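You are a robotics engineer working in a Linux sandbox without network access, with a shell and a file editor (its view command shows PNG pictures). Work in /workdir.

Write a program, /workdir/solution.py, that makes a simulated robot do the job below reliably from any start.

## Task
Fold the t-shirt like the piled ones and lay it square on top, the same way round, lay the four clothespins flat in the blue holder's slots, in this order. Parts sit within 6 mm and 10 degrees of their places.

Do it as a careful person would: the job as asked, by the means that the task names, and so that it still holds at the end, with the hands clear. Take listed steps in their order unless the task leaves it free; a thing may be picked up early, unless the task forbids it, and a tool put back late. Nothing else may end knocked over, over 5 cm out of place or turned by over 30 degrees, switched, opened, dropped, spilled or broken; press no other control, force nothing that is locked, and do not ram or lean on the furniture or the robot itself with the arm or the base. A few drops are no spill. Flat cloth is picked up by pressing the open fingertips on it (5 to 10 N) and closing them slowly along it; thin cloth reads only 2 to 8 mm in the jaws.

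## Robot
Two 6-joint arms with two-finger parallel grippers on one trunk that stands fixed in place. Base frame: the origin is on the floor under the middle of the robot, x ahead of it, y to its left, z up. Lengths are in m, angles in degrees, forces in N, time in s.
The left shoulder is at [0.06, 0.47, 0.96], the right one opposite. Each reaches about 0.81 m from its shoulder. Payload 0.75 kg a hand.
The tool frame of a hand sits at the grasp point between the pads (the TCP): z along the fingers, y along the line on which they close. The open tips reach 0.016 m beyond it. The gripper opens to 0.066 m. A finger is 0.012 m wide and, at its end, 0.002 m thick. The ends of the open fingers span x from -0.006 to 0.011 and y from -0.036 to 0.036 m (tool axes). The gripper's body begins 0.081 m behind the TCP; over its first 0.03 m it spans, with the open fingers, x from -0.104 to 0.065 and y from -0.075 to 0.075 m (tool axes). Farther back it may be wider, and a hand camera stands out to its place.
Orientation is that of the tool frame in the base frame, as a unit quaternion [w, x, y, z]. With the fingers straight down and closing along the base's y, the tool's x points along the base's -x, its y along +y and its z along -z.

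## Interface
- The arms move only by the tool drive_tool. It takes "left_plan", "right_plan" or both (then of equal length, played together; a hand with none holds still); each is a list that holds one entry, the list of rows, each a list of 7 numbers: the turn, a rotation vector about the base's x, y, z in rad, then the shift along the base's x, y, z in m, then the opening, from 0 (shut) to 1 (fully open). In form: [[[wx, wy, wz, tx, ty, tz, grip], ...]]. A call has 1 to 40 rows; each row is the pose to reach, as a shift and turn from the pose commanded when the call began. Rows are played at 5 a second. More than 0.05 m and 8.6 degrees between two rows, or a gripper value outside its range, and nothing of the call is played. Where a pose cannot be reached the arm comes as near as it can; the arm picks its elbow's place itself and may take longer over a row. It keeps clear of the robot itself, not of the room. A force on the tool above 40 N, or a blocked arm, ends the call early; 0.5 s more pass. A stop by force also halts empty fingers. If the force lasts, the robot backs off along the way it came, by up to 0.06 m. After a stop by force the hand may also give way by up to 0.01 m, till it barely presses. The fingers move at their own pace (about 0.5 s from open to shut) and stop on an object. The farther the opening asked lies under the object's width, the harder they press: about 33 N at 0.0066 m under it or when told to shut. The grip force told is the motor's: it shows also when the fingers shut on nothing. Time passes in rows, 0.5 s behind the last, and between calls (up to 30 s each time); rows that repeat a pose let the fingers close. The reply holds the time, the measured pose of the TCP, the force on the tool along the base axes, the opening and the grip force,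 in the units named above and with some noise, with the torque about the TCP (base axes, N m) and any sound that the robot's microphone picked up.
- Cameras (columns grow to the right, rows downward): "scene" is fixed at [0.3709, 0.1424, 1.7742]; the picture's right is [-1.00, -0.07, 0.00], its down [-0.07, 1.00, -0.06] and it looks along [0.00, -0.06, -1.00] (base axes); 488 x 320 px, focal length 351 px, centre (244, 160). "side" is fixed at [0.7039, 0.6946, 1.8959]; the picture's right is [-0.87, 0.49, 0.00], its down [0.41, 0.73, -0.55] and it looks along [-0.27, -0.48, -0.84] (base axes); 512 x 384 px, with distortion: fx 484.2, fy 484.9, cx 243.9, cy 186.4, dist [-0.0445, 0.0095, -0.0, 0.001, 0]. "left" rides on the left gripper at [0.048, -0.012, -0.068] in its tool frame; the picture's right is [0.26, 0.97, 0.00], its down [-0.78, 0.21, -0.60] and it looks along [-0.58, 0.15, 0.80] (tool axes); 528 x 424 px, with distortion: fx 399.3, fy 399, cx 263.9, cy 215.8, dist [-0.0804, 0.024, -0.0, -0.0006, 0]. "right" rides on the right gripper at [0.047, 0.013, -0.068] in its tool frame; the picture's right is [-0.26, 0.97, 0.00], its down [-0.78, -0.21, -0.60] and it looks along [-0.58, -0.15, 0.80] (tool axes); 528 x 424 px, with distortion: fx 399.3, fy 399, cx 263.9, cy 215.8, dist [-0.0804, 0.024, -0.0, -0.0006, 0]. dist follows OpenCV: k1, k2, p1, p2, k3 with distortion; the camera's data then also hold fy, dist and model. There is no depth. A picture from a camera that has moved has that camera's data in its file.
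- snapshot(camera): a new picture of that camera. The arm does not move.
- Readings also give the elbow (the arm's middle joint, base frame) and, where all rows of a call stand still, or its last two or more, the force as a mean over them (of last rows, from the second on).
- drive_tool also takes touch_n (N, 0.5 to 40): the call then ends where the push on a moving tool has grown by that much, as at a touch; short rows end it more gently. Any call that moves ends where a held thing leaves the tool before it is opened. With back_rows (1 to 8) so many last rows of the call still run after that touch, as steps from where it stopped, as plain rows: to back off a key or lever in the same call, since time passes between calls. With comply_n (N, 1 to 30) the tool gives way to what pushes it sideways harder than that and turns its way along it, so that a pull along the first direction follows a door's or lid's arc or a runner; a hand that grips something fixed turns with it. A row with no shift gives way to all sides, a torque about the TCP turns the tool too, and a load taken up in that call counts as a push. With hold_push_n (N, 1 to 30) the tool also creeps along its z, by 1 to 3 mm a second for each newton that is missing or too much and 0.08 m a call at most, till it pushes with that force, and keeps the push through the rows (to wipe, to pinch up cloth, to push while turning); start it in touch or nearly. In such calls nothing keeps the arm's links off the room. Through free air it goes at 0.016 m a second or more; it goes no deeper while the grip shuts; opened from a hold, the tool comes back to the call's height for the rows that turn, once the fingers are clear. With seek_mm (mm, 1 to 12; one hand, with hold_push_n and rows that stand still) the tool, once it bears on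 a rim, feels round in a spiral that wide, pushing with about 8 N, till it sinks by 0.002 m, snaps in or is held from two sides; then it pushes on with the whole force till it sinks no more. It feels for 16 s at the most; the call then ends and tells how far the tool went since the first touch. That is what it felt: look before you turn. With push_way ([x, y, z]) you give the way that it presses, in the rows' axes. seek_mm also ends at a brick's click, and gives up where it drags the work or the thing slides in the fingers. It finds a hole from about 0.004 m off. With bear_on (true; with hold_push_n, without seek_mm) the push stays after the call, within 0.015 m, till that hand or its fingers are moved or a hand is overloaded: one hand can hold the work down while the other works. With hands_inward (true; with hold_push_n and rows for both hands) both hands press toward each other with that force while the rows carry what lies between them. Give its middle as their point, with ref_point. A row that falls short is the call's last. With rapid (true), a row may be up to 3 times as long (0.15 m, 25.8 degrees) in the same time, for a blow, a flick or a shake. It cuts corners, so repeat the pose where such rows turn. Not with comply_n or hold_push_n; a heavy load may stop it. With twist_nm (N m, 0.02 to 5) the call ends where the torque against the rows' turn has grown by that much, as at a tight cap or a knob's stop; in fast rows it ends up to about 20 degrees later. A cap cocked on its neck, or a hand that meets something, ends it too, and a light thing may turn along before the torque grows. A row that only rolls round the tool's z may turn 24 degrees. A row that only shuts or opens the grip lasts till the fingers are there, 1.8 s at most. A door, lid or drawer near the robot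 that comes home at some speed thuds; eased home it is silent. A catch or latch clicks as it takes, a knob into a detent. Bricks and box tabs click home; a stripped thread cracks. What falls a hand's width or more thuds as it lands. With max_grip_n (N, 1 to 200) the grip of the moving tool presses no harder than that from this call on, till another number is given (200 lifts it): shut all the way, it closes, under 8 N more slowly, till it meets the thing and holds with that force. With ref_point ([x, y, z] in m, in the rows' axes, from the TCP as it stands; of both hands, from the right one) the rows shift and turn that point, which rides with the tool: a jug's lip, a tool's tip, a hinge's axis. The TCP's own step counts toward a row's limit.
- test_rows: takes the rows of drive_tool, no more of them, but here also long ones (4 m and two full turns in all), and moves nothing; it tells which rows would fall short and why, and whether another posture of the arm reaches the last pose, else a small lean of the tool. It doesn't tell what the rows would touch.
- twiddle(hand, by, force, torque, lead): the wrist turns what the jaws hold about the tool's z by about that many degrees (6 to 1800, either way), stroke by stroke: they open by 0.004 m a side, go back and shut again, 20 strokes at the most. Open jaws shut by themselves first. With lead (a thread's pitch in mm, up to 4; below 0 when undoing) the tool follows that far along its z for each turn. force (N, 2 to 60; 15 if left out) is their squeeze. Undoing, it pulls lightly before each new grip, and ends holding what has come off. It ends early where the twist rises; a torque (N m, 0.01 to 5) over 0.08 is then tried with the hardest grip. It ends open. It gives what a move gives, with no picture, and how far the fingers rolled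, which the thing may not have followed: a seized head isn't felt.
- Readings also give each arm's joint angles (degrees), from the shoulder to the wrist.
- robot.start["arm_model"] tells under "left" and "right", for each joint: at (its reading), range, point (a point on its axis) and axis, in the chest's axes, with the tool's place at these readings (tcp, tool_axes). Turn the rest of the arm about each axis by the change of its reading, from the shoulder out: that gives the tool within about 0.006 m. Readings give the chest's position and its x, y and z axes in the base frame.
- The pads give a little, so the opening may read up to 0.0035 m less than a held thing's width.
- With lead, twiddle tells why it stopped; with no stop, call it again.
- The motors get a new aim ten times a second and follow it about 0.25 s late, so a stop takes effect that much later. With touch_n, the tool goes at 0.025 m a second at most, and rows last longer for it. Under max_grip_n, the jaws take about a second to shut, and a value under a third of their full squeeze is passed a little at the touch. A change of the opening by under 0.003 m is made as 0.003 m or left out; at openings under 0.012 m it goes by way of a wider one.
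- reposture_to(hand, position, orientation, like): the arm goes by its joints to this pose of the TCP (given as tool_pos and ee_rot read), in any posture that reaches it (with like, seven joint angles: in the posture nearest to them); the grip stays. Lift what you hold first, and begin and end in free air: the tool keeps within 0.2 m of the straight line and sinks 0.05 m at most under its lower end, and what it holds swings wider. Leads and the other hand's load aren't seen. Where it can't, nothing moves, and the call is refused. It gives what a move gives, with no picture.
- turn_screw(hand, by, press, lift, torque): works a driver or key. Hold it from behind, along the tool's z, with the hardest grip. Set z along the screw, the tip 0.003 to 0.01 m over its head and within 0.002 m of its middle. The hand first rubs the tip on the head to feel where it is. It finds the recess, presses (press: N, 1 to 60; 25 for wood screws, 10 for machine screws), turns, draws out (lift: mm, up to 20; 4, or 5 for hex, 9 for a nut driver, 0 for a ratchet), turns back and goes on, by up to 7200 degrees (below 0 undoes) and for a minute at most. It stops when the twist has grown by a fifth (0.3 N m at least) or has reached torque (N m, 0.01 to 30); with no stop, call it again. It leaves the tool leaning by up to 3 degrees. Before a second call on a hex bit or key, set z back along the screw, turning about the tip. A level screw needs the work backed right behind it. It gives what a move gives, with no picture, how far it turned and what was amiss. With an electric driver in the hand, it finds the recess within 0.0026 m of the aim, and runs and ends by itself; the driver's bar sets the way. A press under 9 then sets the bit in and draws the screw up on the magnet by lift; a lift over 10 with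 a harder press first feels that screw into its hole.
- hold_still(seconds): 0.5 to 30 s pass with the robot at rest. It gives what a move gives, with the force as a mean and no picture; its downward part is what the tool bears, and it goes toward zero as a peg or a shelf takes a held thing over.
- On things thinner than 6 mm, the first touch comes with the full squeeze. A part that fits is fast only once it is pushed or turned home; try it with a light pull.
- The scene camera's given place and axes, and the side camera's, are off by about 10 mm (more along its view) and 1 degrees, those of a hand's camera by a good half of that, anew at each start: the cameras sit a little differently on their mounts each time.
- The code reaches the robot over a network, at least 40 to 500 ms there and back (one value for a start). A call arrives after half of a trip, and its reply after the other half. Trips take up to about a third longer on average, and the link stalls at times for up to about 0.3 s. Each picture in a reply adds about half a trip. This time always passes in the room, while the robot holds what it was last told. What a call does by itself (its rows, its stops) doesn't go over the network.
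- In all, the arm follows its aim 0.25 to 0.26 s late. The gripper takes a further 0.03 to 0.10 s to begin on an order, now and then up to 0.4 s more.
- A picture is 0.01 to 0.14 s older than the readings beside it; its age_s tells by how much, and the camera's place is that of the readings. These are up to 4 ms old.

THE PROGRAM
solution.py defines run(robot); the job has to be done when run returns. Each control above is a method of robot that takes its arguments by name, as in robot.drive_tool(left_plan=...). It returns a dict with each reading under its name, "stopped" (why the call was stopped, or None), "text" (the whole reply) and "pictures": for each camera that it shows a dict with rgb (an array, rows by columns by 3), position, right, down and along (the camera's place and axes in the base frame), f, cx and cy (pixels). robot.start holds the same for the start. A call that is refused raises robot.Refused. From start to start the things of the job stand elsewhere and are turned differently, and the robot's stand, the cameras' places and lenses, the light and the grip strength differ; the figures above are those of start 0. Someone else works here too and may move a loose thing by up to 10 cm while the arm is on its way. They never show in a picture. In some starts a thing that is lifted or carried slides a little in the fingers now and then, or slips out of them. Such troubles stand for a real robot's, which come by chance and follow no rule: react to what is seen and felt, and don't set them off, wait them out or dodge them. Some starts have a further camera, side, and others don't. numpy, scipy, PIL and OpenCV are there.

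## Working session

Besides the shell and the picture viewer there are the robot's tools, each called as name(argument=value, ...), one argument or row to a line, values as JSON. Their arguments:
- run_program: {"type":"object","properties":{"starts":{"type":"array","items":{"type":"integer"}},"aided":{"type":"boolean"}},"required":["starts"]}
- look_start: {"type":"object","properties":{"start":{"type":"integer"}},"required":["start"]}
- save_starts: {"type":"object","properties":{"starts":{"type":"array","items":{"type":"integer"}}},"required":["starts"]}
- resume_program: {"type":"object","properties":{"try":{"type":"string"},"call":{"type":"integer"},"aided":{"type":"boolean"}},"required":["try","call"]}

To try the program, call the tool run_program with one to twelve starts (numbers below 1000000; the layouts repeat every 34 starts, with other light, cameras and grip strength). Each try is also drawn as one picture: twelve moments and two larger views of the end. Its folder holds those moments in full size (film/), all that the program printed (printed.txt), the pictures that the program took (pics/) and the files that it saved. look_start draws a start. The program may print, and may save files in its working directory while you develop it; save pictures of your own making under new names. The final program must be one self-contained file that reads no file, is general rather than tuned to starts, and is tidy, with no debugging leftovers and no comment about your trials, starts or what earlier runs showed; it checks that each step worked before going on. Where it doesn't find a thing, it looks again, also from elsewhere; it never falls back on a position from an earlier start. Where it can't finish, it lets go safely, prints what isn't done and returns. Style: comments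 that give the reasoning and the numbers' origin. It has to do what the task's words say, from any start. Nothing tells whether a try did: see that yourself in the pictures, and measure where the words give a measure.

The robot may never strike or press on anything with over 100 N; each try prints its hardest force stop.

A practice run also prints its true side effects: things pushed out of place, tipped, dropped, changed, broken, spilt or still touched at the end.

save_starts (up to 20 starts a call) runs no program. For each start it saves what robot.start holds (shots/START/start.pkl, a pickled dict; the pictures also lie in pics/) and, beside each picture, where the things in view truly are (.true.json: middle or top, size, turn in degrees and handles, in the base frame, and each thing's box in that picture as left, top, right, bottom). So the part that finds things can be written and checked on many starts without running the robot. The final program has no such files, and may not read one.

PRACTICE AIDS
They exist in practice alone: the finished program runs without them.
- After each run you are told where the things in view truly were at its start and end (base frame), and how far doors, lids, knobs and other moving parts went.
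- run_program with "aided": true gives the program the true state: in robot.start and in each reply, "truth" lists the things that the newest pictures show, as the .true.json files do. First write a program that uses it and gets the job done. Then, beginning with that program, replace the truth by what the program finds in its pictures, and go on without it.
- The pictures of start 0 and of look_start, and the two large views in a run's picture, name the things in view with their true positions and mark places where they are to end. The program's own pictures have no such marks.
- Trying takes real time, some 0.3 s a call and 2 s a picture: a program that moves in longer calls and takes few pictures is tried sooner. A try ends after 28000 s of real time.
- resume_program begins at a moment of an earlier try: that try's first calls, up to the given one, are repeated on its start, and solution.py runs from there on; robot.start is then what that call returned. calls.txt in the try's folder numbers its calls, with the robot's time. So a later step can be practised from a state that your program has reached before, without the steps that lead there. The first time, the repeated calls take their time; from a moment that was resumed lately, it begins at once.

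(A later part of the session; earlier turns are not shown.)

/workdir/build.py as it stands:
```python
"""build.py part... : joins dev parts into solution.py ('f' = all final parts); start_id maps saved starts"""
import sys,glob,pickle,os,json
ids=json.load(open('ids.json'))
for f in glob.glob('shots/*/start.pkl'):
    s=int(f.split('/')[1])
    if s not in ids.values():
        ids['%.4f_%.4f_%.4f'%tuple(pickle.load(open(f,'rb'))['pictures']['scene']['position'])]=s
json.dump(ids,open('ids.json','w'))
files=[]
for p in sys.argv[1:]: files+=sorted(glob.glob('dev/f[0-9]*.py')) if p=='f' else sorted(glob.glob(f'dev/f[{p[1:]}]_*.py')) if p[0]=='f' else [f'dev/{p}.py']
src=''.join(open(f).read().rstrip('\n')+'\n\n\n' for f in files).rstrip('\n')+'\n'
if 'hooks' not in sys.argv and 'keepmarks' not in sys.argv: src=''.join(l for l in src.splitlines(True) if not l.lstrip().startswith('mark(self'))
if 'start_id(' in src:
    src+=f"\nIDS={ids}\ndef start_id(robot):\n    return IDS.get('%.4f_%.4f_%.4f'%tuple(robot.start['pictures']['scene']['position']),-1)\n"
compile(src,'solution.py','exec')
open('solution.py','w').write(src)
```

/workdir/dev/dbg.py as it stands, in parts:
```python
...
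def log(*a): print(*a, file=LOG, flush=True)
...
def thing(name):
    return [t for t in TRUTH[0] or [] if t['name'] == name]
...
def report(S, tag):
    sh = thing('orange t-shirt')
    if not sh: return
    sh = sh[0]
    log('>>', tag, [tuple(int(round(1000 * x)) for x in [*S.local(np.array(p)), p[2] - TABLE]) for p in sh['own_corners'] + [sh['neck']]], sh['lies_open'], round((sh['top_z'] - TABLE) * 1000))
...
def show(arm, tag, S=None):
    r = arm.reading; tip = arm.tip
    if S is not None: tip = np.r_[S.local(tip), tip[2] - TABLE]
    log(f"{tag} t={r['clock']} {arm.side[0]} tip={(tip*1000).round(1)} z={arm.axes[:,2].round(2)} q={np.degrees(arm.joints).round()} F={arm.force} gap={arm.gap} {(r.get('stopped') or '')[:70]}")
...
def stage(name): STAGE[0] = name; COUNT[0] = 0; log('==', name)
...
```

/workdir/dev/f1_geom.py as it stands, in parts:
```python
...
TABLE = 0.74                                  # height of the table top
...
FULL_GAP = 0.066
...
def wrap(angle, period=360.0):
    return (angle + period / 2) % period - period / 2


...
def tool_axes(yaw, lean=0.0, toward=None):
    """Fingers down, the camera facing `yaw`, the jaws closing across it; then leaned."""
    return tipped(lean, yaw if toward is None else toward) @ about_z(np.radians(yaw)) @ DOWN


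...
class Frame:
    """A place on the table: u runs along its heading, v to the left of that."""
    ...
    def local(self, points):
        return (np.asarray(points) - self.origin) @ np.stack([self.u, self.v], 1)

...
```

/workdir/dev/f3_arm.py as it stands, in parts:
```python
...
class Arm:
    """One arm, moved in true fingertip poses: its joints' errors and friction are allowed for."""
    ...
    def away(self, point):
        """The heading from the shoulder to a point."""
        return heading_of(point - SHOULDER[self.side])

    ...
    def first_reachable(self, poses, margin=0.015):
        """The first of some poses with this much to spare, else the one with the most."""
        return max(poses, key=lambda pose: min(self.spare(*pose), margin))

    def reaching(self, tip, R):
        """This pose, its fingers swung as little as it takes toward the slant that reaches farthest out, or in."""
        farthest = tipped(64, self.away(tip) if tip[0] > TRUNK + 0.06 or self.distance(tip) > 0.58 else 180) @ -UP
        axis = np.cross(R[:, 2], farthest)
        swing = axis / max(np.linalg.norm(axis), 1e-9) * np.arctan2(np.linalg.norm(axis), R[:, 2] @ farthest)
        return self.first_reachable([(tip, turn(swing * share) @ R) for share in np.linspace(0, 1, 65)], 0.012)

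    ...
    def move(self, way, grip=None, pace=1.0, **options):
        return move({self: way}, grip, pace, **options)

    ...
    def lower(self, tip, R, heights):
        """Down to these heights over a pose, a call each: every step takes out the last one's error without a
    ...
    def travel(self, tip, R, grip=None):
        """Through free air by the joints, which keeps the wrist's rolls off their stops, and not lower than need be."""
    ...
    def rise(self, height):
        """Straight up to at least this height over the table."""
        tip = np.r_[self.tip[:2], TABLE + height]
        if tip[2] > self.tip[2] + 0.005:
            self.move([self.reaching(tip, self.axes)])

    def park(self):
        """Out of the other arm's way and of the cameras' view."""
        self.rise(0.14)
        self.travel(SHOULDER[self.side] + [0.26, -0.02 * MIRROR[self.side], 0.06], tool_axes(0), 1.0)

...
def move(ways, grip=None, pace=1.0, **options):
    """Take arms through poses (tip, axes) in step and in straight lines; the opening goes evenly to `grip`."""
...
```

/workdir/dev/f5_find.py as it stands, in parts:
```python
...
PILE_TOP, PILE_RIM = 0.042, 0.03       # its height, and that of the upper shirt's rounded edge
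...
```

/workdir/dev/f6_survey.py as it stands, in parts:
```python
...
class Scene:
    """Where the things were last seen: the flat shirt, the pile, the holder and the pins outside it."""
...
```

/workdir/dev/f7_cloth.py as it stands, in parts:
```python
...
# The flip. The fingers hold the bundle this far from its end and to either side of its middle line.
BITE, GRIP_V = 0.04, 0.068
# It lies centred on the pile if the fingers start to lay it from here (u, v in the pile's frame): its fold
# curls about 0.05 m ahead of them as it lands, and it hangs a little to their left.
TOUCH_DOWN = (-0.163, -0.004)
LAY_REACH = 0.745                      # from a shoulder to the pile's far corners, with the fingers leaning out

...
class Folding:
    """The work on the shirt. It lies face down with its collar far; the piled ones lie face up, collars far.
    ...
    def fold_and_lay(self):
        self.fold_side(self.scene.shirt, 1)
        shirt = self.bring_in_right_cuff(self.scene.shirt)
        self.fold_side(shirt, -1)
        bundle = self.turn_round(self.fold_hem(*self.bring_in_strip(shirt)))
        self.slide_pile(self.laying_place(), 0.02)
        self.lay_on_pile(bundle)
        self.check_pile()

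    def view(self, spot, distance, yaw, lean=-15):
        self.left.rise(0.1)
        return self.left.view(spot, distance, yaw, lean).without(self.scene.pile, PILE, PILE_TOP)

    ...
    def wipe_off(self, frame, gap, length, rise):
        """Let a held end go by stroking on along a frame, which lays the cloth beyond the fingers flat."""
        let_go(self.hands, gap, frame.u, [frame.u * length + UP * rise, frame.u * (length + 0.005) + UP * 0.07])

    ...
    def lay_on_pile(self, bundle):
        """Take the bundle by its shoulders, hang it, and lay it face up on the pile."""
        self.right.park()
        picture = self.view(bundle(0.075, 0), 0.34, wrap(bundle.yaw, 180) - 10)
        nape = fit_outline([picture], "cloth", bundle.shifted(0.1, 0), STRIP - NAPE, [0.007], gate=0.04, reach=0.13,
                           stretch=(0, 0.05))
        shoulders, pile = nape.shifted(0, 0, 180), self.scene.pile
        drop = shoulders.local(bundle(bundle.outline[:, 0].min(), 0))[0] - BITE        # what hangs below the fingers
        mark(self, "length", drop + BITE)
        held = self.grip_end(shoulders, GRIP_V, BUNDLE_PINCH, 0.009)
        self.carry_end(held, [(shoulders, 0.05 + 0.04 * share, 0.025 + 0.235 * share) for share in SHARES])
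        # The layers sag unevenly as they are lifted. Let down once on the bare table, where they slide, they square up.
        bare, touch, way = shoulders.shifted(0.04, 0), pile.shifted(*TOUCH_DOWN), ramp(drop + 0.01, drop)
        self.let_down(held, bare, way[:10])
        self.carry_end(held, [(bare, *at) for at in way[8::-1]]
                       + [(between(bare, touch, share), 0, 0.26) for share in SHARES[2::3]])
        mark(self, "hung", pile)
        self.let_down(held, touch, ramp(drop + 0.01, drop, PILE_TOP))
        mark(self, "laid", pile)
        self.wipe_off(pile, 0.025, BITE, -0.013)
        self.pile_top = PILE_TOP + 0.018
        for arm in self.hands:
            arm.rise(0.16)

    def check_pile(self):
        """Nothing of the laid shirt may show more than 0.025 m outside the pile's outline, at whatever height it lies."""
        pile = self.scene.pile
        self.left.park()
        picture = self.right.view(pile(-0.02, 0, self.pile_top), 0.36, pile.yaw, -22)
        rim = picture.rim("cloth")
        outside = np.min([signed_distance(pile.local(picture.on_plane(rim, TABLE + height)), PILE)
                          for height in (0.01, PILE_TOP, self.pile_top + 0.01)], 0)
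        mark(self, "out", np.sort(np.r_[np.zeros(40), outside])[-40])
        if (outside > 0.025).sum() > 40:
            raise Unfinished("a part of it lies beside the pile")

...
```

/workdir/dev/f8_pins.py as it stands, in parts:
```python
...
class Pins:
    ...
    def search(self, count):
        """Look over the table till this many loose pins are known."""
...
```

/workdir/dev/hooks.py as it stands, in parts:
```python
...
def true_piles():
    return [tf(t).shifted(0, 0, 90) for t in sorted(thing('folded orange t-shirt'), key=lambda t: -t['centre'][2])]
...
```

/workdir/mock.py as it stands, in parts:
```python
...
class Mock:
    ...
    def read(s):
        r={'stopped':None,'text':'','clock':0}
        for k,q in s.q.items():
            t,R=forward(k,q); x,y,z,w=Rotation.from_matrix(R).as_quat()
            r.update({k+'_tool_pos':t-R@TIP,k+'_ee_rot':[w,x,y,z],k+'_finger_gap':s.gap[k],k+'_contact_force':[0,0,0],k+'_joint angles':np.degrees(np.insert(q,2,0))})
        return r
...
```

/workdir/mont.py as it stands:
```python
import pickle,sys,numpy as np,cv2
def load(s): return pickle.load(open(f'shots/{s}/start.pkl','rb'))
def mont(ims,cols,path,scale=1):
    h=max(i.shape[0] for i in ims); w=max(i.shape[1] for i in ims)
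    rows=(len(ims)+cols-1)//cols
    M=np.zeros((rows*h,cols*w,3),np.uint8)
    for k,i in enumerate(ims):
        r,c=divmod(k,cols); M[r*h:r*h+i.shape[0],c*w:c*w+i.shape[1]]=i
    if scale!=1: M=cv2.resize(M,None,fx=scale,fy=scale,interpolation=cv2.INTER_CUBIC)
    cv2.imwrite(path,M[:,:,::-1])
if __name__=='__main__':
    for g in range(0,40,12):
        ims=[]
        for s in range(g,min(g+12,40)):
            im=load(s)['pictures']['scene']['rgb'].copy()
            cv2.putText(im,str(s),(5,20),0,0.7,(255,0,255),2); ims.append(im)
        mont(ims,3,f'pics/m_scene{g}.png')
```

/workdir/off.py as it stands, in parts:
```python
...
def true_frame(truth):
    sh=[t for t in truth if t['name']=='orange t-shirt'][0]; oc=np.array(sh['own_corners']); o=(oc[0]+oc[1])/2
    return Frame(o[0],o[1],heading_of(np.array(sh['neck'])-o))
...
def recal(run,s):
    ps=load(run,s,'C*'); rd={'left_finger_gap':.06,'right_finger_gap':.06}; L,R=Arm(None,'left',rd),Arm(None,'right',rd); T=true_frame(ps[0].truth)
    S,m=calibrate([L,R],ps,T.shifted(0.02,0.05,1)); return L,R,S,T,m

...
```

View /workdir/pics/a.png

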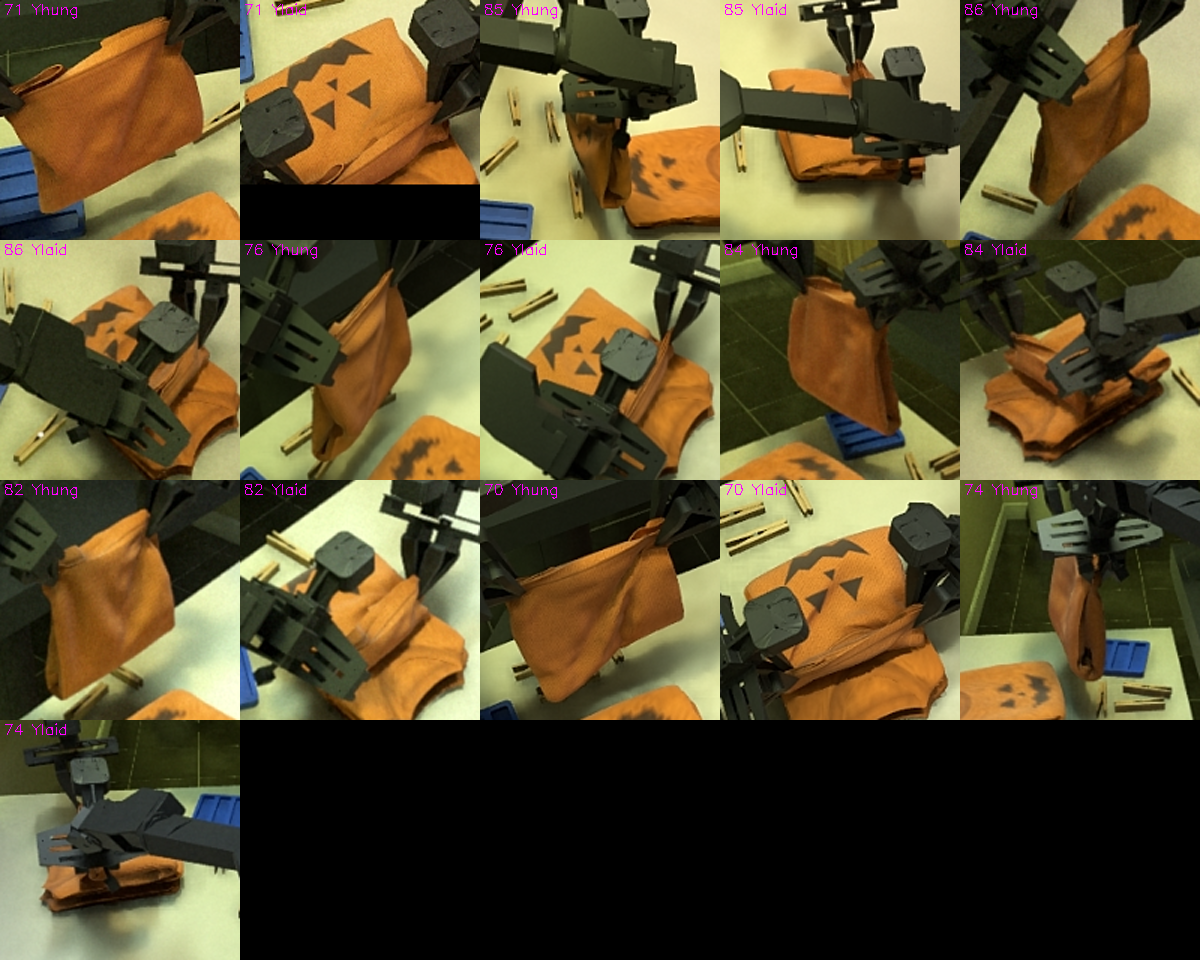

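```bash
cd /workdir; for s in 71 85 86 84; do t=$(grep "^laid t=" runs/038_start$s/log.txt | head -1 | sed 's/laid t=\([0-9.]*\).*/\1/'); echo "$s $t"; grep -n "snapshot" runs/038_start$s/calls.txt | grep "side\|scene" | tail -1 | cut -c1-150; done; n=$(grep -n "snapshot" runs/038_start71/calls.txt | grep "side\|scene" | tail -1 | cut -d: -f1); sed -n "$((n-2)),$((n+5))p" runs/038_start71/calls.txt | cut -c1-200; cat dev/y8.py | head -40
```

```text
71 487.2
85 443.6
86 462.4
84 500.5
VARIANTS = {}
def true_state(tag):
    HT = thing('blue holder')
    if HT: HT = tf(HT[0]).shifted(0, 0, 90); log('STATE', tag, [(*err(tf(t), HT, 180), round((t['centre'][2] - TABLE) * 1000), t['tilt']) for t in thing('clothespin')])
_taken = Pins.taken
def taken(self, but=None): return _taken(self, but) + [footprint((self.scene.shirt, SHIRT))] * KEEP[0]
Pins.taken = taken; KEEP = [0]
@guarded
def run(robot):
    reading = dict(robot.start); stage('C')
    left, right = Arm(robot, "left", reading), Arm(robot, "right", reading)
    scene = Scene(right, survey_shirt(robot, left, right))
    pins = Pins(left, right, scene)
    KEEP[0] = 1
    for pin in list(scene.loose):
        if pins.arm_for(pin) is left: pins.set_aside(pin)
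    def fill(tag):
        try: pins.fill_holder()
        except Unfinished as e: log('UNFINISHED', e)
        pins.check_holder(); true_state(tag)
    fill('first')
    rng = np.random.default_rng(start_id(robot) + 5)
    for cycle in range(2):
        stage('QR'[cycle]); slots = slots_of(scene.holder); k = rng.permutation(4)
        # one on its side
        if hold := pins.pick(right, slots[k[0]], SLOT_FLOOR): pins.roll_over(hold); true_state('rolled')
        # one dropped off its place
        if hold := pins.pick(right, slots[k[1]], SLOT_FLOOR):
            off = [(0, 0.007), (0.007, 0), (0, -0.007), (0.012, 0.003, 12)][(start_id(robot) + 2 * cycle) % 4]
            tip, R = pins.laying_pose(right, hold, slots[k[1]].shifted(*off), HOLDER_TOP)
            pins.bring(right, tip, R); right.lower(tip, R, [0.008, 0.003, 0.001]); right.set_gap(0.026); right.rise(0.05); log('dropped at', off)
        # one put with a wrong idea of the slot
        if hold := pins.pick(right, slots[k[2]], SLOT_FLOOR):
            off = [(0, 0.0055), (0.005, 0), (0, -0.0055), (-0.005, 0)][(start_id(robot) + cycle) % 4]
            log('put at', off); pins.put_in_slot(hold, slots[k[2]].shifted(*off))
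        pins.check_holder(); true_state('messed')
        _stage = stage
        globals()['stage'] = lambda n: _stage('UV'[cycle])
        fill('repaired'); globals()['stage'] = _stage
    right.park()sed: invalid option -- '2'
Usage: sed [OPTION]... {script-only-if-no-other-script} [input-file]...

  -n, --quiet, --silent
                 suppress automatic printing of pattern space
      --debug
                 annotate program execution
  -e script, --expression=script
                 add the script to the commands to be executed
  -f script-file, --file=script-file
                 add the contents of script-file to the commands to be executed
  --follow-symlinks
                 follow symlinks when processing in place
  -i[SUFFIX], --in-place[=SUFFIX]
                 edit files in place (makes backup if SUFFIX supplied)
  -l N, --line-length=N
                 specify the desired line-wrap length for the 'l' command
  --posix
                 disable all GNU extensions.
  -E, -r, --regexp-extended
                 use extended regular expressions in the script
                 (for portability use POSIX -E).
  -s, --separate
                 consider files as separate rather than as a single,
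                 continuous long stream.
      --sandbox
                 operate in sandbox mode (disable e/r/w commands).
  -u, --unbuffered
                 load minimal amounts of data from the input files and flush
                 the output buffers more often
  -z, --null-data
                 separate lines by NUL characters
      --help     display this help and exit
      --version  output version information and exit

If no -e, --expression, -f, or --file option is given, then the first
non-option argument is taken as the sed script to interpret.  All
remaining arguments are names of input files; if no input files are
specified, then the standard input is read.

GNU sed home page: <https://www.gnu.org/software/sed/>.
General help using GNU software: <https://www.gnu.org/gethelp/>.
```

```bash
cd /workdir && head -5 runs/038_start71/calls.txt; grep -n -B3 -A5 " 487\.[0-9]" runs/038_start71/calls.txt | cut -c1-160 | head -30; for p in "85 443" "86 462" "84 500"; do set -- $p; grep -B1 -A2 " $2\.[0-9]" runs/038_start$1/calls.txt | cut -c1-120; echo; done; ls runs | tail -3; ls -d runs/*resum* 2>/dev/null | head
```

```text
1 2.5 s drive_tool
2 6.3 s drive_tool
3 6.7 s snapshot
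4 11.7 s drive_tool
5 12.1 s snapshot
245-245 481.8 s hold_still
246-246 484.0 s drive_tool
247-247 485.0 s drive_tool
248:248 487.2 s drive_tool
249:249 487.6 s snapshot
250-250 489.2 s drive_tool
251-251 491.9 s drive_tool
252-252 493.2 s drive_tool
253-253 494.2 s drive_tool
254-254 499.4 s drive_tool
210 441.5 s drive_tool
211 443.6 s drive_tool
212 444.0 s snapshot
213 445.8 s drive_tool

241 460.0 s drive_tool
242 462.4 s drive_tool
243 462.7 s snapshot
244 463.8 s drive_tool
245 467.0 s drive_tool

265 498.4 s drive_tool
266 500.5 s drive_tool
267 500.8 s snapshot
268 502.4 s drive_tool
269 505.1 s drive_tool

038_start85
038_start86
038_start87
```

```bash
cd /workdir && cat > mkresume.py <<'EOF'
"""mkresume.py RUN starts: constants for resuming at the 'laid' moment"""
exec(open('off.py').read())
import re
run=sys.argv[1]; out={}
for s in sys.argv[2:]:
    L,R,S,T,m=recal(run,s); log=open(f'runs/{run}_start{s}/log.txt').read()
    t=float(re.search(r'\nlaid t=([\d.]+)',log).group(1))
    fit=[l for l in log[log.index('== M'):log.index('== Y')].splitlines() if 'fit' in l][-1]
    x,y,yaw=map(float,re.search(r'\[\s*([-\d.]+)\s+([-\d.]+)\s*\]\s+([-\d.]+)$',fit).groups())
    out[round(t)]=dict(start=int(s),pile=(x,y,yaw),**{a.side:[a.offsets.tolist(),a.shift.tolist(),a.mount[0].tolist(),a.mount[1].tolist()] for a in (L,R)})
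open('dev/res.py','w').write('RES = '+repr(out)+'\n')
print({k:(v['start'],v['pile']) for k,v in out.items()})
EOF
python3 mkresume.py 038 71 85 86 84 76 82
cat > dev/y9.py <<'EOF'
VARIANTS = {}
def picture(job, tag):
    R, P = job.right, job.scene.pile; stage(tag); R.rise(0.16)
    R.view(P(-0.02, 0, 0.06), 0.36, P.yaw, -22); T = true_piles()
    if T: report(Frame(*T[0].origin[:2], wrap(T[0].yaw, 180)), tag)
    sh = thing('orange t-shirt')[0]; T = Frame(*T[0].origin[:2], wrap(T[0].yaw, 180))
    print(tag, 'neck', (T.local(np.array(sh['neck'])) * 1000).round(), round((sh['neck'][2] - TABLE) * 1000), 'top', round((sh['top_z'] - TABLE) * 1000))
def stroke(job, height, start=0.0, end=0.105, gap=0.04, drop=0.0):
    R, P = job.right, job.scene.pile
    axes = R.reaching(P(end, 0, height - drop), tool_axes(P.yaw, 30))[1]
    R.travel(P(start - 0.03, 0, height + 0.06), axes, gap / FULL_GAP)
    R.lower(P(start, 0, height), axes, [0.02, 0.0]); show(R, 'from', P)
    R.move([(P(end, 0, height - drop), axes)], pace=0.3); show(R, 'to', P)
    R.move([R.reaching(P(end + 0.005, 0, height + 0.05), axes)], pace=0.5)
@guarded
def run(robot):
    reading = dict(robot.start); C = RES[min(RES, key=lambda t: abs(t - reading['clock']))]; log(C['start'])
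    left, right = arms = Arm(robot, "left", reading), Arm(robot, "right", reading)
    for a in arms:
        o, s, p, R = map(np.array, C[a.side]); a.offsets, a.shift, a.mount, a.grip = o, s, (p, R), 0.0
    job = Folding.__new__(Folding); job.left, job.right, job.hands = left, right, [left, right]
    job.scene = Scene.__new__(Scene); job.scene.pile = pile = Frame(*C['pile']); job.scene.right = right
    experiment(job, pile)
EOF
cat > dev/z1.py <<'EOF'
def experiment(job, pile):
    job.wipe_off(pile, 0.025, BITE, -0.013)
    for arm in job.hands: arm.rise(0.16)
    job.left.park(); picture(job, 'E')
    stroke(job, 0.074); picture(job, 'G')
    stroke(job, 0.066); picture(job, 'I')
    stroke(job, 0.058, 0.03); picture(job, 'J')
EOF
python3 build.py f dbg hooks res y9 z1
```

```text
{487: (71, (0.563, -0.113, 17.5)), 444: (85, (0.551, -0.136, 21.7)), 462: (86, (0.501, -0.081, -25.2)), 500: (84, (0.548, -0.105, 11.0)), 443: (76, (0.545, -0.11, 10.7)), 521: (82, (0.539, -0.078, -4.7))}
```

resume_program(
  try="038_start85",
  call=211,
  aided=true,
)

```text
start 85: the program ran to its end; ended at 505 s after 31 calls; force stops 0; side effects: ps pile was pushed out of place; picture: runs/039_start85/film.png
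truly, at the start (base frame, m): orange t-shirt middle [0.495, 0.208, 0.742], its own corners (two of the hem, then the upper outer ends) [[0.277, 0.025, 0.742], [0.251, 0.357, 0.742], [0.59, 0.469, 0.743], [0.629, -0.034, 0.743]], the middle of its top edge [0.697, 0.224, 0.742], 100% lying open; blue holder middle [0.289, -0.309, 0.746], turned -82.0 degrees; clothespin middle [0.324, -0.051, 0.748], turned 109.0 degrees; clothespin middle [0.254, -0.03, 0.748], turned -71.0 degrees; clothespin middle [0.256, -0.148, 0.748], turned 64.0 degrees; clothespin middle [0.391, -0.198, 0.748], turned -75.0 degrees; folded orange t-shirt middle [0.63, -0.215, 0.771], turned -70.0 degrees; folded orange t-shirt middle [0.639, -0.206, 0.75], turned -72.0 degrees
truly, at the end (base frame, m): orange t-shirt middle [0.551, -0.139, 0.796], its own corners (two of the hem, then the upper outer ends) [[0.608, -0.035, 0.8], [0.646, -0.122, 0.791], [0.533, -0.092, 0.806], [0.535, -0.176, 0.787]], the middle of its top edge [0.644, -0.096, 0.799], 27% lying open; blue holder middle [0.289, -0.309, 0.746], turned -82.0 degrees; clothespin middle [0.324, -0.051, 0.748], turned 109.0 degrees; clothespin middle [0.254, -0.03, 0.748], turned -71.0 degrees; clothespin middle [0.256, -0.148, 0.748], turned 64.0 degrees; clothespin middle [0.391, -0.198, 0.748], turned -75.0 degrees; pepper pot middle [0.257, 0.634, 0.768], turned 90.0 degrees; folded orange t-shirt middle [0.563, -0.135, 0.771], turned -62.0 degrees; folded orange t-shirt middle [0.569, -0.131, 0.75], turned -65.0 degrees; egg cup middle [0.331, 0.797, 0.758], turned 90.0 degrees; breakfast tray middle [0.497, 0.783, 0.751], turned -90.0 degrees
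E neck [ 45. -14.] 74 top 88
G neck [ 82. -11.] 67 top 85
I neck [84. -8.] 63 top 83
J neck [90. -4.] 59 top 82
```

```bash
cd /workdir; cat runs/039_start85/log.txt | cut -c1-170; PILE=1 H=0.19 W=0.16 RES=0.0008 Z=0.05 C=4 python3 rect.py 039 E0,G0,I0,J0 85
```

```text
85
   SHORT left 0.026 [0.32 0.49 1.02]  []
== E
  pic E0 right
>> E [(86, 63, 60), (71, -33, 65), (-9, 51, 67), (-45, -23, 47), (45, -14, 74)] 0.27 88
from t=465.6 r tip=[-0.9 -0.7 74.2] z=[ 0.48  0.2  -0.85] q=[ 38.  38.  85. -18.  26.  29.] F=[-4.  -3.7  1.1] gap=0.0401 
to t=468.6 r tip=[105.7   0.8  68.6] z=[ 0.48  0.2  -0.86] q=[35. 62. 38. -9. 48. 17.] F=[-7.5 -3.9  1.6] gap=0.0401 
== G
  pic G0 right
>> G [(86, 64, 60), (74, -30, 60), (-8, 51, 67), (-45, -23, 47), (82, -11, 67)] 0.27 85
from t=481.0 r tip=[ 0.7  0.6 68.3] z=[ 0.49  0.2  -0.85] q=[ 38.  38.  85. -19.  25.  31.] F=[ 1.9 -0.8  1.1] gap=0.0392 
to t=483.8 r tip=[105.    0.7  62.1] z=[ 0.48  0.2  -0.86] q=[35. 62. 40. -9. 47. 17.] F=[-8.5 -5.9  0.5] gap=0.0392 
== I
  pic I0 right
>> I [(87, 65, 60), (77, -30, 56), (-8, 52, 66), (-45, -23, 47), (84, -8, 63)] 0.27 83
from t=496.3 r tip=[32.3  1.  60.2] z=[ 0.49  0.21 -0.84] q=[ 37.  44.  76. -16.  28.  27.] F=[-2.3 -2.4  1.6] gap=0.0392 
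to t=498.6 r tip=[101.    1.   54.6] z=[ 0.48  0.21 -0.85] q=[ 35.  61.  44. -10.  43.  18.] F=[-7.2 -5.5  1.8] gap=0.0392 
== J
  pic J0 right
>> J [(87, 67, 60), (79, -27, 51), (-6, 52, 66), (-44, -23, 47), (90, -4, 59)] 0.27 82
```

View /workdir/pics/a.png

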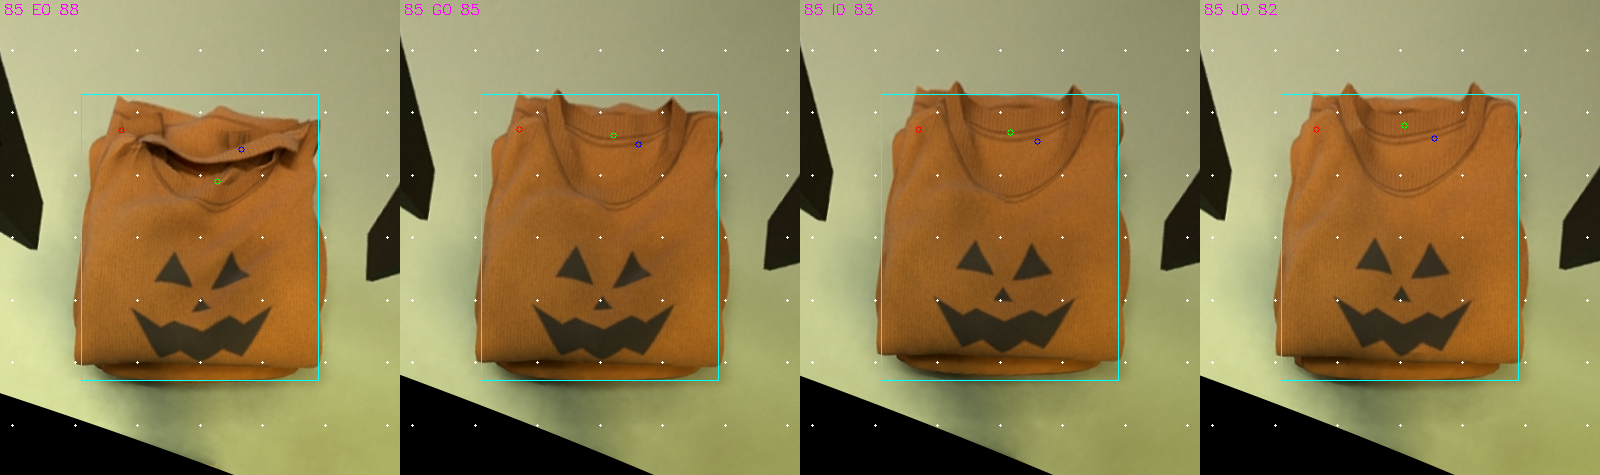

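```bash
cd /workdir && cat > dev/z1.py <<'EOF'
def experiment(job, pile):
    job.wipe_off(pile, 0.025, BITE, -0.013)
    for arm in job.hands: arm.rise(0.16)
    job.left.park(); picture(job, 'E')
    stroke(job, 0.066, 0.015, 0.1, drop=0.005); picture(job, 'G')
    stroke(job, 0.068, -0.03, -0.12, gap=0.066); picture(job, 'I')
    stroke(job, 0.058, -0.04, -0.12, gap=0.066); picture(job, 'J')
    R, P = job.right, job.scene.pile
    R.view(P(0, 0, 0.06), 0.27, P.yaw + 75, 45); R.rise(0.2)
EOF
python3 build.py f dbg hooks res y9 z1
```

```text
(no output)
```

resume_program(
  try="038_start85",
  call=211,
  aided=true,
)

```text
start 85: the program ran to its end; ended at 510 s after 34 calls; force stops 0; side effects: ps pile was pushed out of place; picture: runs/040_start85/film.png
truly, at the start (base frame, m): orange t-shirt middle [0.495, 0.208, 0.742], its own corners (two of the hem, then the upper outer ends) [[0.277, 0.025, 0.742], [0.251, 0.357, 0.742], [0.59, 0.469, 0.743], [0.629, -0.034, 0.743]], the middle of its top edge [0.697, 0.224, 0.742], 100% lying open; blue holder middle [0.289, -0.309, 0.746], turned -82.0 degrees; clothespin middle [0.324, -0.051, 0.748], turned 109.0 degrees; clothespin middle [0.254, -0.03, 0.748], turned -71.0 degrees; clothespin middle [0.256, -0.148, 0.748], turned 64.0 degrees; clothespin middle [0.391, -0.198, 0.748], turned -75.0 degrees; folded orange t-shirt middle [0.63, -0.215, 0.771], turned -70.0 degrees; folded orange t-shirt middle [0.639, -0.206, 0.75], turned -72.0 degrees
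truly, at the end (base frame, m): orange t-shirt middle [0.531, -0.145, 0.794], its own corners (two of the hem, then the upper outer ends) [[0.609, -0.036, 0.801], [0.642, -0.123, 0.794], [0.504, -0.101, 0.8], [0.528, -0.178, 0.79]], the middle of its top edge [0.599, -0.106, 0.793], 30% lying open; blue holder middle [0.289, -0.309, 0.746], turned -82.0 degrees; clothespin middle [0.324, -0.051, 0.748], turned 109.0 degrees; clothespin middle [0.254, -0.03, 0.748], turned -71.0 degrees; clothespin middle [0.256, -0.148, 0.748], turned 64.0 degrees; clothespin middle [0.391, -0.198, 0.748], turned -75.0 degrees; folded orange t-shirt middle [0.563, -0.135, 0.771], turned -62.0 degrees; folded orange t-shirt middle [0.569, -0.131, 0.75], turned -65.0 degrees; mustard pot middle [0.297, 0.579, 0.757], turned 90.0 degrees; salt pot middle [0.332, 0.634, 0.768], turned 90.0 degrees; pepper pot middle [0.257, 0.634, 0.768], turned 90.0 degrees; egg spoon middle [0.295, 0.685, 0.748], turned -88.0 degrees; egg spoon middle [0.295, 0.734, 0.748], turned -92.0 degrees; egg cup middle [0.331, 0.797, 0.758], turned 90.0 degrees; egg cup middle [0.259, 0.797, 0.758], turned 90.0 degrees; breakfast tray middle [0.497, 0.783, 0.751], turned -90.0 degrees
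E neck [ 45. -14.] 74 top 88
G neck [83. -7.] 62 top 83
I neck [68. -1.] 56 top 79
J neck [45.  9.] 53 top 88
```

```bash
cd /workdir; for t in E0 G0 I0 J0; do python3 ev.py 040 $t 85 | head -1; done; PILE=1 H=0.19 W=0.16 RES=0.0008 Z=0.05 C=4 python3 rect.py 040 E0,G0,I0,J0 85
```

```text
    85 near L(-104   97) R(-105  -93) far L( 110   64) R(  89  -86) neck(  45  -14) hem   78 | seen far  111 left  100 right -101 | top  88 len 215
    85 near L(-101   97) R(-105  -93) far L( 111   68) R(  93  -86) neck(  83   -7) hem   82 | seen far  115 left  100 right -101 | top  83 len 218
    85 near L(-113   98) R(-108  -92) far L( 110   67) R(  94  -86) neck(  68   -1) hem   81 | seen far  112 left   98 right -102 | top  79 len 223
    85 near L(-121   97) R(-116  -91) far L( 110   67) R(  94  -85) neck(  45    9) hem   81 | seen far  113 left   96 right -103 | top  88 len 232
```

View /workdir/pics/a.png

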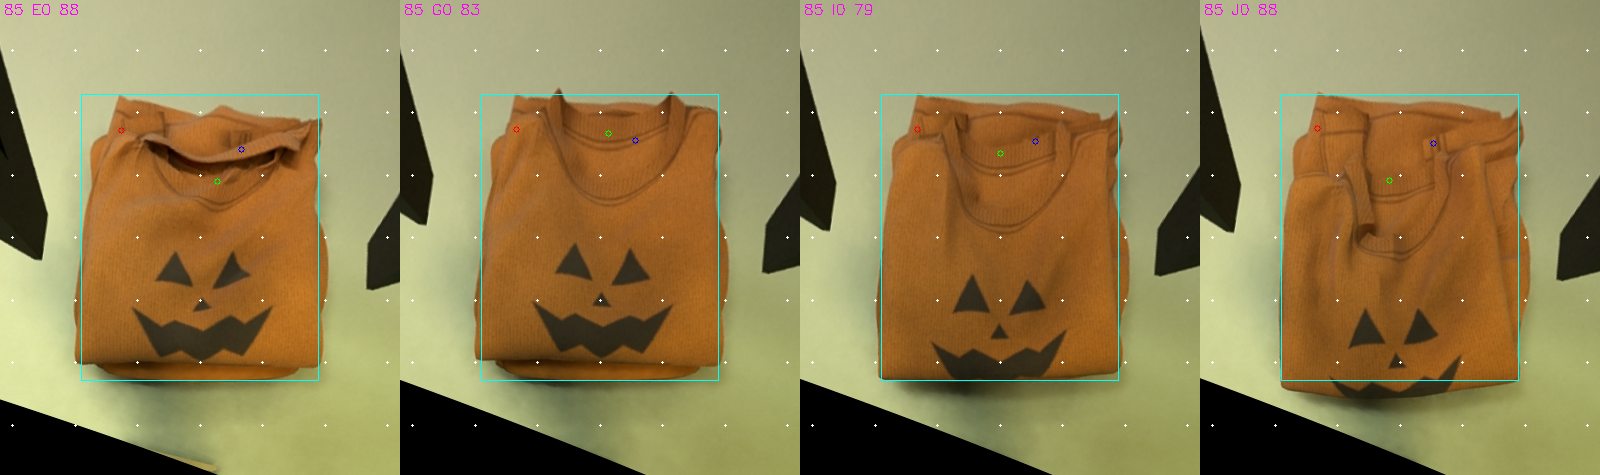

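```bash
cd /workdir && python3 - <<'EOF'
s=open('dev/f7_cloth.py').read()
s=s.replace('''BITE, GRIP_V = 0.04, 0.068
# It lies centred on the pile if the fingers start to lay it from here (u, v in the pile's frame): its fold
# curls about 0.05 m ahead of them as it lands, and it hangs a little to their left.
TOUCH_DOWN = (-0.163, -0.004)
''','''BITE, GRIP_V = 0.04, 0.07
# It lies square on the pile if the fingers lay it along this line (u, v, yaw in the pile's frame). Its fold curls
# 0.05 m ahead of them as it lands. The stiffer left arm bites 8 mm deeper than the right, so it hangs askew.
TOUCH_DOWN = (-0.167, -0.011, 3.5)
''')
s=s.replace('''        self.lay_on_pile(bundle)
        self.check_pile()
''','''        self.lay_on_pile(bundle)
        self.smooth_collar()
        self.check_pile()
''')
s=s.replace('''        self.wipe_off(pile, 0.025, BITE, -0.013)
        self.pile_top = PILE_TOP + 0.018
        for arm in self.hands:
            arm.rise(0.16)

''','''        self.wipe_off(touch, 0.025, BITE, -0.013)
        self.pile_top = PILE_TOP + 0.018
        self.right.rise(0.16)
        self.left.park()

    def smooth_collar(self):
        """Stroke the laid shirt from its middle to its collar, which may have stayed rolled back.

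        The fingertips just dip into the loose top layer. Leaning by more than 45 degrees, the gripper would too.
        """
        right, pile = self.right, self.scene.pile
        end, R = right.first_reachable([(pile(u, 0, self.pile_top), tool_axes(right.away(pile.origin), lean))
                                        for u in (0.1, 0.09, 0.08, 0.07) for lean in range(30, 46, 5)], 0.008)
        start = pile(0.015, 0, self.pile_top + 0.006)
        right.travel(start - R[:, 2] * 0.07, R, 0.6)
        right.lower(start, R, [0.02, 0.0])
        right.move([(end, R)], pace=0.3)
        right.rise(0.16)

''')
s=s.replace('''        pile = self.scene.pile
        self.left.park()
        picture = self.right.view(pile(-0.02''','''        pile = self.scene.pile
        picture = self.right.view(pile(-0.02''')
open('dev/f7_cloth.py','w').write(s)
EOF
for s in 82 85 76; do echo "--- $s"; sed -n '/== P/,$p' runs/038_start$s/log.txt | grep -v "sink\|slot \|done\|put_in" | cut -c1-110 | tr '\n' '|'; echo; python3 moves.py 038 $s 2>&1 | tail -5 | cut -c1-200; done
```

```text
--- 82
== P|  pic P0 right|holder (0.7, -0.9, -0.4) 4 [] true []|  pic P1 right|  shape [233.   15.5] ('tilt', 0, 'z', 8)|pick right [ 0.335 -0.185] (-0.0, 0, False) 0.0137|  pic P2 right|holder (0.2, -0.6, -0.6) 3 [] true [(-0.3, -49.1, 0.0, 14, 0)]|  pic P3 right|  shape [209.  16.] ('tilt', 0, 'z', 8)|pick right [ 0.492 -0.319] (-1.7, 0, False) 0.0143|  pic P4 right|holder (1.2, -0.7, -0.7) 2 [] true [(1.2, -18.3, 2.0, 14, 0), (0.2, -49.9, 0.0, 14, 0)]|  pic P5 right|  shape [270.8  16. ] ('tilt', 0, 'z', 8)|pick right [ 0.352 -0.076] (0.3, 0, False) 0.0137|  pic P6 right|holder (-0.2, -0.2, -0.5) 1 [] true [(-0.7, 13.9, -1.0, 14, 0), (1.2, -18.3, 2.0, 14, 0), (0.2, -49.9, 0.0, 14|  pic P7 right|  shape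 [273.5  15. ] ('tilt', 0, 'z', 8)|pick right [0.341 0.003] None 0.026|  pic P8 right|holder (0.2, -0.2, -0.6) 1 [] true [(-0.7, 13.9, -1.0, 14, 0), (1.2, -18.3, 2.0, 14, 0), (0.2, -49.9, 0.0, 14,|  pic P9 right|pick right [0.338 0.001] None 0.0661|  pic P10 right|holder (0.1, -0.6, -0.5) 1 [] true [(-0.7, 13.9, -1.0, 14, 0), (1.2, -18.3, 2.0, 14, 0), (0.2, -49.9, 0.0, 14,|  pic P11 right|  pic P12 right|  pic P13 right|  pic P14 right|  pic P15 right|  shape [154.8  16. ] ('tilt', 0, 'z', 8)|pick right [0.398 0.052] (-0.6, 7, False) 0.0137|  pic P16 right|holder (0.3, -0.4, 0.1) 0 [] true [(-0.7, 13.9, -1.0, 14, 0), (0.6, -17.5, 3.0, 14, 0), (-0.3, -49.1, 1.0, 14,|  pic P17 right|  pic P18 right|  pic P19 right|  pic P20 right|
038_start82 parked 3 failed 2 K1:pin[0.34, -0.19] K3:pin[0.34, 0.0] K5:pin[0.49, -0.32] P8:pin[0.4, 0.05]
038_start84 parked 2 failed 0 K1:pin[0.28, -0.05] K3:pin[0.28, -0.02]
038_start85 parked 0 failed 2 P6:pin[0.39, -0.1]
038_start86 parked 1 failed 0 K1:pin[0.26, -0.05] Y1:foldedU[6, -2] Y1:folded[6, -3]
038_start87 parked 3 failed 16 K2:pin[0.45, 0.02] P2:pin[0.4, -0.12] P16:pin[0.45, 0.03]
--- 85
== P|  pic P0 right|holder (1.0, 2.0, 0.1) 4 [] true []|  pic P1 right|  shape [293.8  15.5] ('tilt', 0, 'z', 8)|pick right [ 0.394 -0.2  ] (-0.9, 0, False) 0.0139|  pic P2 right|holder (1.5, 1.7, -0.2) 3 [] true [(-0.3, 48.5, -1.0, 14, 0)]|  pic P3 right|  shape [267.  14.] ('tilt', 0, 'z', 8)|pick right [ 0.259 -0.15 ] (1.9, 0, False) 0.0139|  pic P4 right|holder (1.6, 1.9, -0.2) 2 [] true [(3.2, 15.7, -1.0, 14, 0), (0.7, 48.4, -1.0, 14, 0)]|  pic P5 right|  shape [232.8  15.5] ('tilt', 0, 'z', 8)|pick right [ 0.325 -0.053] None 0.0259|  pic P6 right|holder (0.6, 2.1, -0.2) 2 [] true [(3.2, 15.7, -1.0, 14, 0), (0.7, 48.4, -1.0, 14, 0)]|  pic P7 right|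  shape [203.8  15.5] ('tilt', 0, 'z', 8)|pick right [ 0.255 -0.032] (0.7, 0, False) 0.0137|  pic P8 right|holder (1.1, 2.0, -0.3) 1 [] true [(-0.2, -16.1, -2.0, 14, 0), (3.2, 15.7, -1.0, 14, 0), (0.7, 48.4, -1.0, 14,|  pic P9 right|pick right [ 0.323 -0.052] None 0.0661|  pic P10 right|holder (1.2, 2.9, 0.0) 1 [] true [(-0.2, -16.1, -2.0, 14, 0), (3.2, 15.7, -1.0, 14, 0), (0.7, 48.4, -1.0, 14, |  pic P11 right|  shape [238.   15.5] ('tilt', 0, 'z', 8)|pick right [ 0.389 -0.094] (1.8, 0, False) 0.0139|  pic P12 right|holder (1.4, 2.2, -0.1) 0 [] true [(0.5, -46.5, 0.0, 14, 0), (-0.2, -16.1, -2.0, 14, 0), (3.2, 15.7, -1.0, 14,|  pic P13 right|  pic P14 right|  pic P15 right|  pic P16 right|
038_start82 parked 3 failed 2 K1:pin[0.34, -0.19] K3:pin[0.34, 0.0] K5:pin[0.49, -0.32] P8:pin[0.4, 0.05]
038_start84 parked 2 failed 0 K1:pin[0.28, -0.05] K3:pin[0.28, -0.02]
038_start85 parked 0 failed 2 P6:pin[0.39, -0.1]
038_start86 parked 1 failed 0 K1:pin[0.26, -0.05] Y1:foldedU[6, -2] Y1:folded[6, -3]
038_start87 parked 3 failed 16 K2:pin[0.45, 0.02] P2:pin[0.4, -0.12] P16:pin[0.45, 0.03]
--- 76
== P|  pic P0 right|holder (-0.5, 0.0, 0.2) 4 [] true []|  pic P1 right|  shape [218.5  15.5] ('tilt', 0, 'z', 8)|pick right [ 0.37 -0.19] None 0.026|  pic P2 right|holder (-0.2, 0.0, 0.7) 4 [] true []|  pic P3 right|  shape [278.5  16.5] ('tilt', 0, 'z', 8)|pick right [ 0.454 -0.207] (-0.8, 0, False) 0.0138|  pic P4 right|holder (-0.2, 0.3, 0.6) 3 [] true [(0.5, 48.0, 1.0, 14, 0)]|  pic P5 right|  shape [235.  15.] ('tilt', 0, 'z', 8)|pick right [ 0.315 -0.19 ] (0.2, 0, False) 0.0138|  pic P6 right|holder (-0.5, 0.1, 0.5) 2 [] true [(0.5, 48.0, 1.0, 14, 0), (-0.2, 16.0, 0.0, 14, 0)]|  pic P7 right|  shape [247.5  14.5] ('tilt', 0, 'z', 8)|pick right [ 0.285 -0.099] (0.3, 0, False) 0.0138|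  pic P8 right|holder (-0.2, 0.7, 0.5) 1 [] true [(1.3, -14.1, 0.0, 14, 0), (0.5, 48.0, 1.0, 14, 0), (-0.2, 16.0, 0.0, 14, 0)|  pic P9 right|  shape [257.5  14.5] ('tilt', 0, 'z', 8)|pick right [ 0.346 -0.084] (-2.4, 1, False) 0.0138|  pic P10 right|holder (0.2, 0.7, -0.1) 0 [] true [(1.0, -14.1, -1.0, 14, 0), (1.7, -47.2, -1.0, 14, 0), (1.4, 48.0, 0.0, 14, |  pic P11 right|  pic P12 right|  pic P13 right|  pic P14 right|
038_start82 parked 3 failed 2 K1:pin[0.34, -0.19] K3:pin[0.34, 0.0] K5:pin[0.49, -0.32] P8:pin[0.4, 0.05]
038_start84 parked 2 failed 0 K1:pin[0.28, -0.05] K3:pin[0.28, -0.02]
038_start85 parked 0 failed 2 P6:pin[0.39, -0.1]
038_start86 parked 1 failed 0 K1:pin[0.26, -0.05] Y1:foldedU[6, -2] Y1:folded[6, -3]
038_start87 parked 3 failed 16 K2:pin[0.45, 0.02] P2:pin[0.4, -0.12] P16:pin[0.45, 0.03]
```

```bash
cd /workdir && cat mockall.sh; grep -n "measure_pile\|slide\b\|fit_outline\|calibrate" mock.py | cut -c1-200; time bash mockall.sh 2>&1 | cut -c1-170 | tail -40
```

```text
(python3 mock.py $(seq 0 16) & python3 mock.py $(seq 17 33); wait) | sort -n | cut -c1-200
80:_slide=slide
81:def slide(arm,st,*a):
82:    _slide(arm,st,*a)
103:_mp=Scene.measure_pile
107:Scene.measure_pile=mp
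TypeError: unsupported operand type(s) for +: 'float' and 'NoneType'
TypeError: unsupported operand type(s) for +: 'float' and 'NoneType'
TypeError: unsupported operand type(s) for +: 'float' and 'NoneType'
TypeError: unsupported operand type(s) for +: 'float' and 'NoneType'
TypeError: unsupported operand type(s) for +: 'float' and 'NoneType'
TypeError: unsupported operand type(s) for +: 'float' and 'NoneType'
TypeError: unsupported operand type(s) for +: 'float' and 'NoneType'
1 parked 2 in [] y 0.16 Traceback (most recent call last):
2 parked 3 in [] y 0.16 Traceback (most recent call last):
3 parked 1 in [] y 0.16 Traceback (most recent call last):
4 parked 3 in [] y 0.16 Traceback (most recent call last):
5 parked 2 in [] y 0.16 Traceback (most recent call last):
6 parked 1 in [] y 0.16 Traceback (most recent call last):
7 parked 1 in [-1] y 0.16 Traceback (most recent call last):
8 parked 1 in [] y 0.16 Traceback (most recent call last):
9 parked 2 in [] y 0.16 Traceback (most recent call last):
10 parked 1 in [] y 0.16 Traceback (most recent call last):
11 incomplete
12 parked 1 in [] y 0.16 Traceback (most recent call last):
13 parked 2 in [] y 0.16 Traceback (most recent call last):
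14 parked 2 in [] y 0.16 Traceback (most recent call last):
15 parked 3 in [] y 0.16 Traceback (most recent call last):
16 parked 2 in [] y 0.16 Traceback (most recent call last):
17 parked 0 in [] y 0.16 Traceback (most recent call last):
18 parked 1 in [] y 0.16 Traceback (most recent call last):
19 parked 2 in [] y 0.16 Traceback (most recent call last):
20 parked 2 in [] y 0.16 Traceback (most recent call last):
21 parked 3 in [] y 0.16 Traceback (most recent call last):
22 parked 3 in [] y 0.16 Traceback (most recent call last):
23 parked 2 in [] y 0.16 Traceback (most recent call last):
24 parked 2 in [] y 0.16 Traceback (most recent call last):
25 parked 1 in [] y 0.16 Traceback (most recent call last):
26 parked 3 in [] y 0.16 Traceback (most recent call last):
27 parked 3 in [] y 0.16 Traceback (most recent call last):
28 parked 2 in [] y 0.16 Traceback (most recent call last):
29 incomplete
30 parked 1 in [] y 0.16 Traceback (most recent call last):
31 parked 4 in [] y 0.16 Traceback (most recent call last):
32 parked 3 in [] y 0.16 Traceback (most recent call last):
33 parked 1 in [] y 0.16 Traceback (most recent call last):
real	1m14.251s
user	2m18.319s
sys	0m4.731s
```

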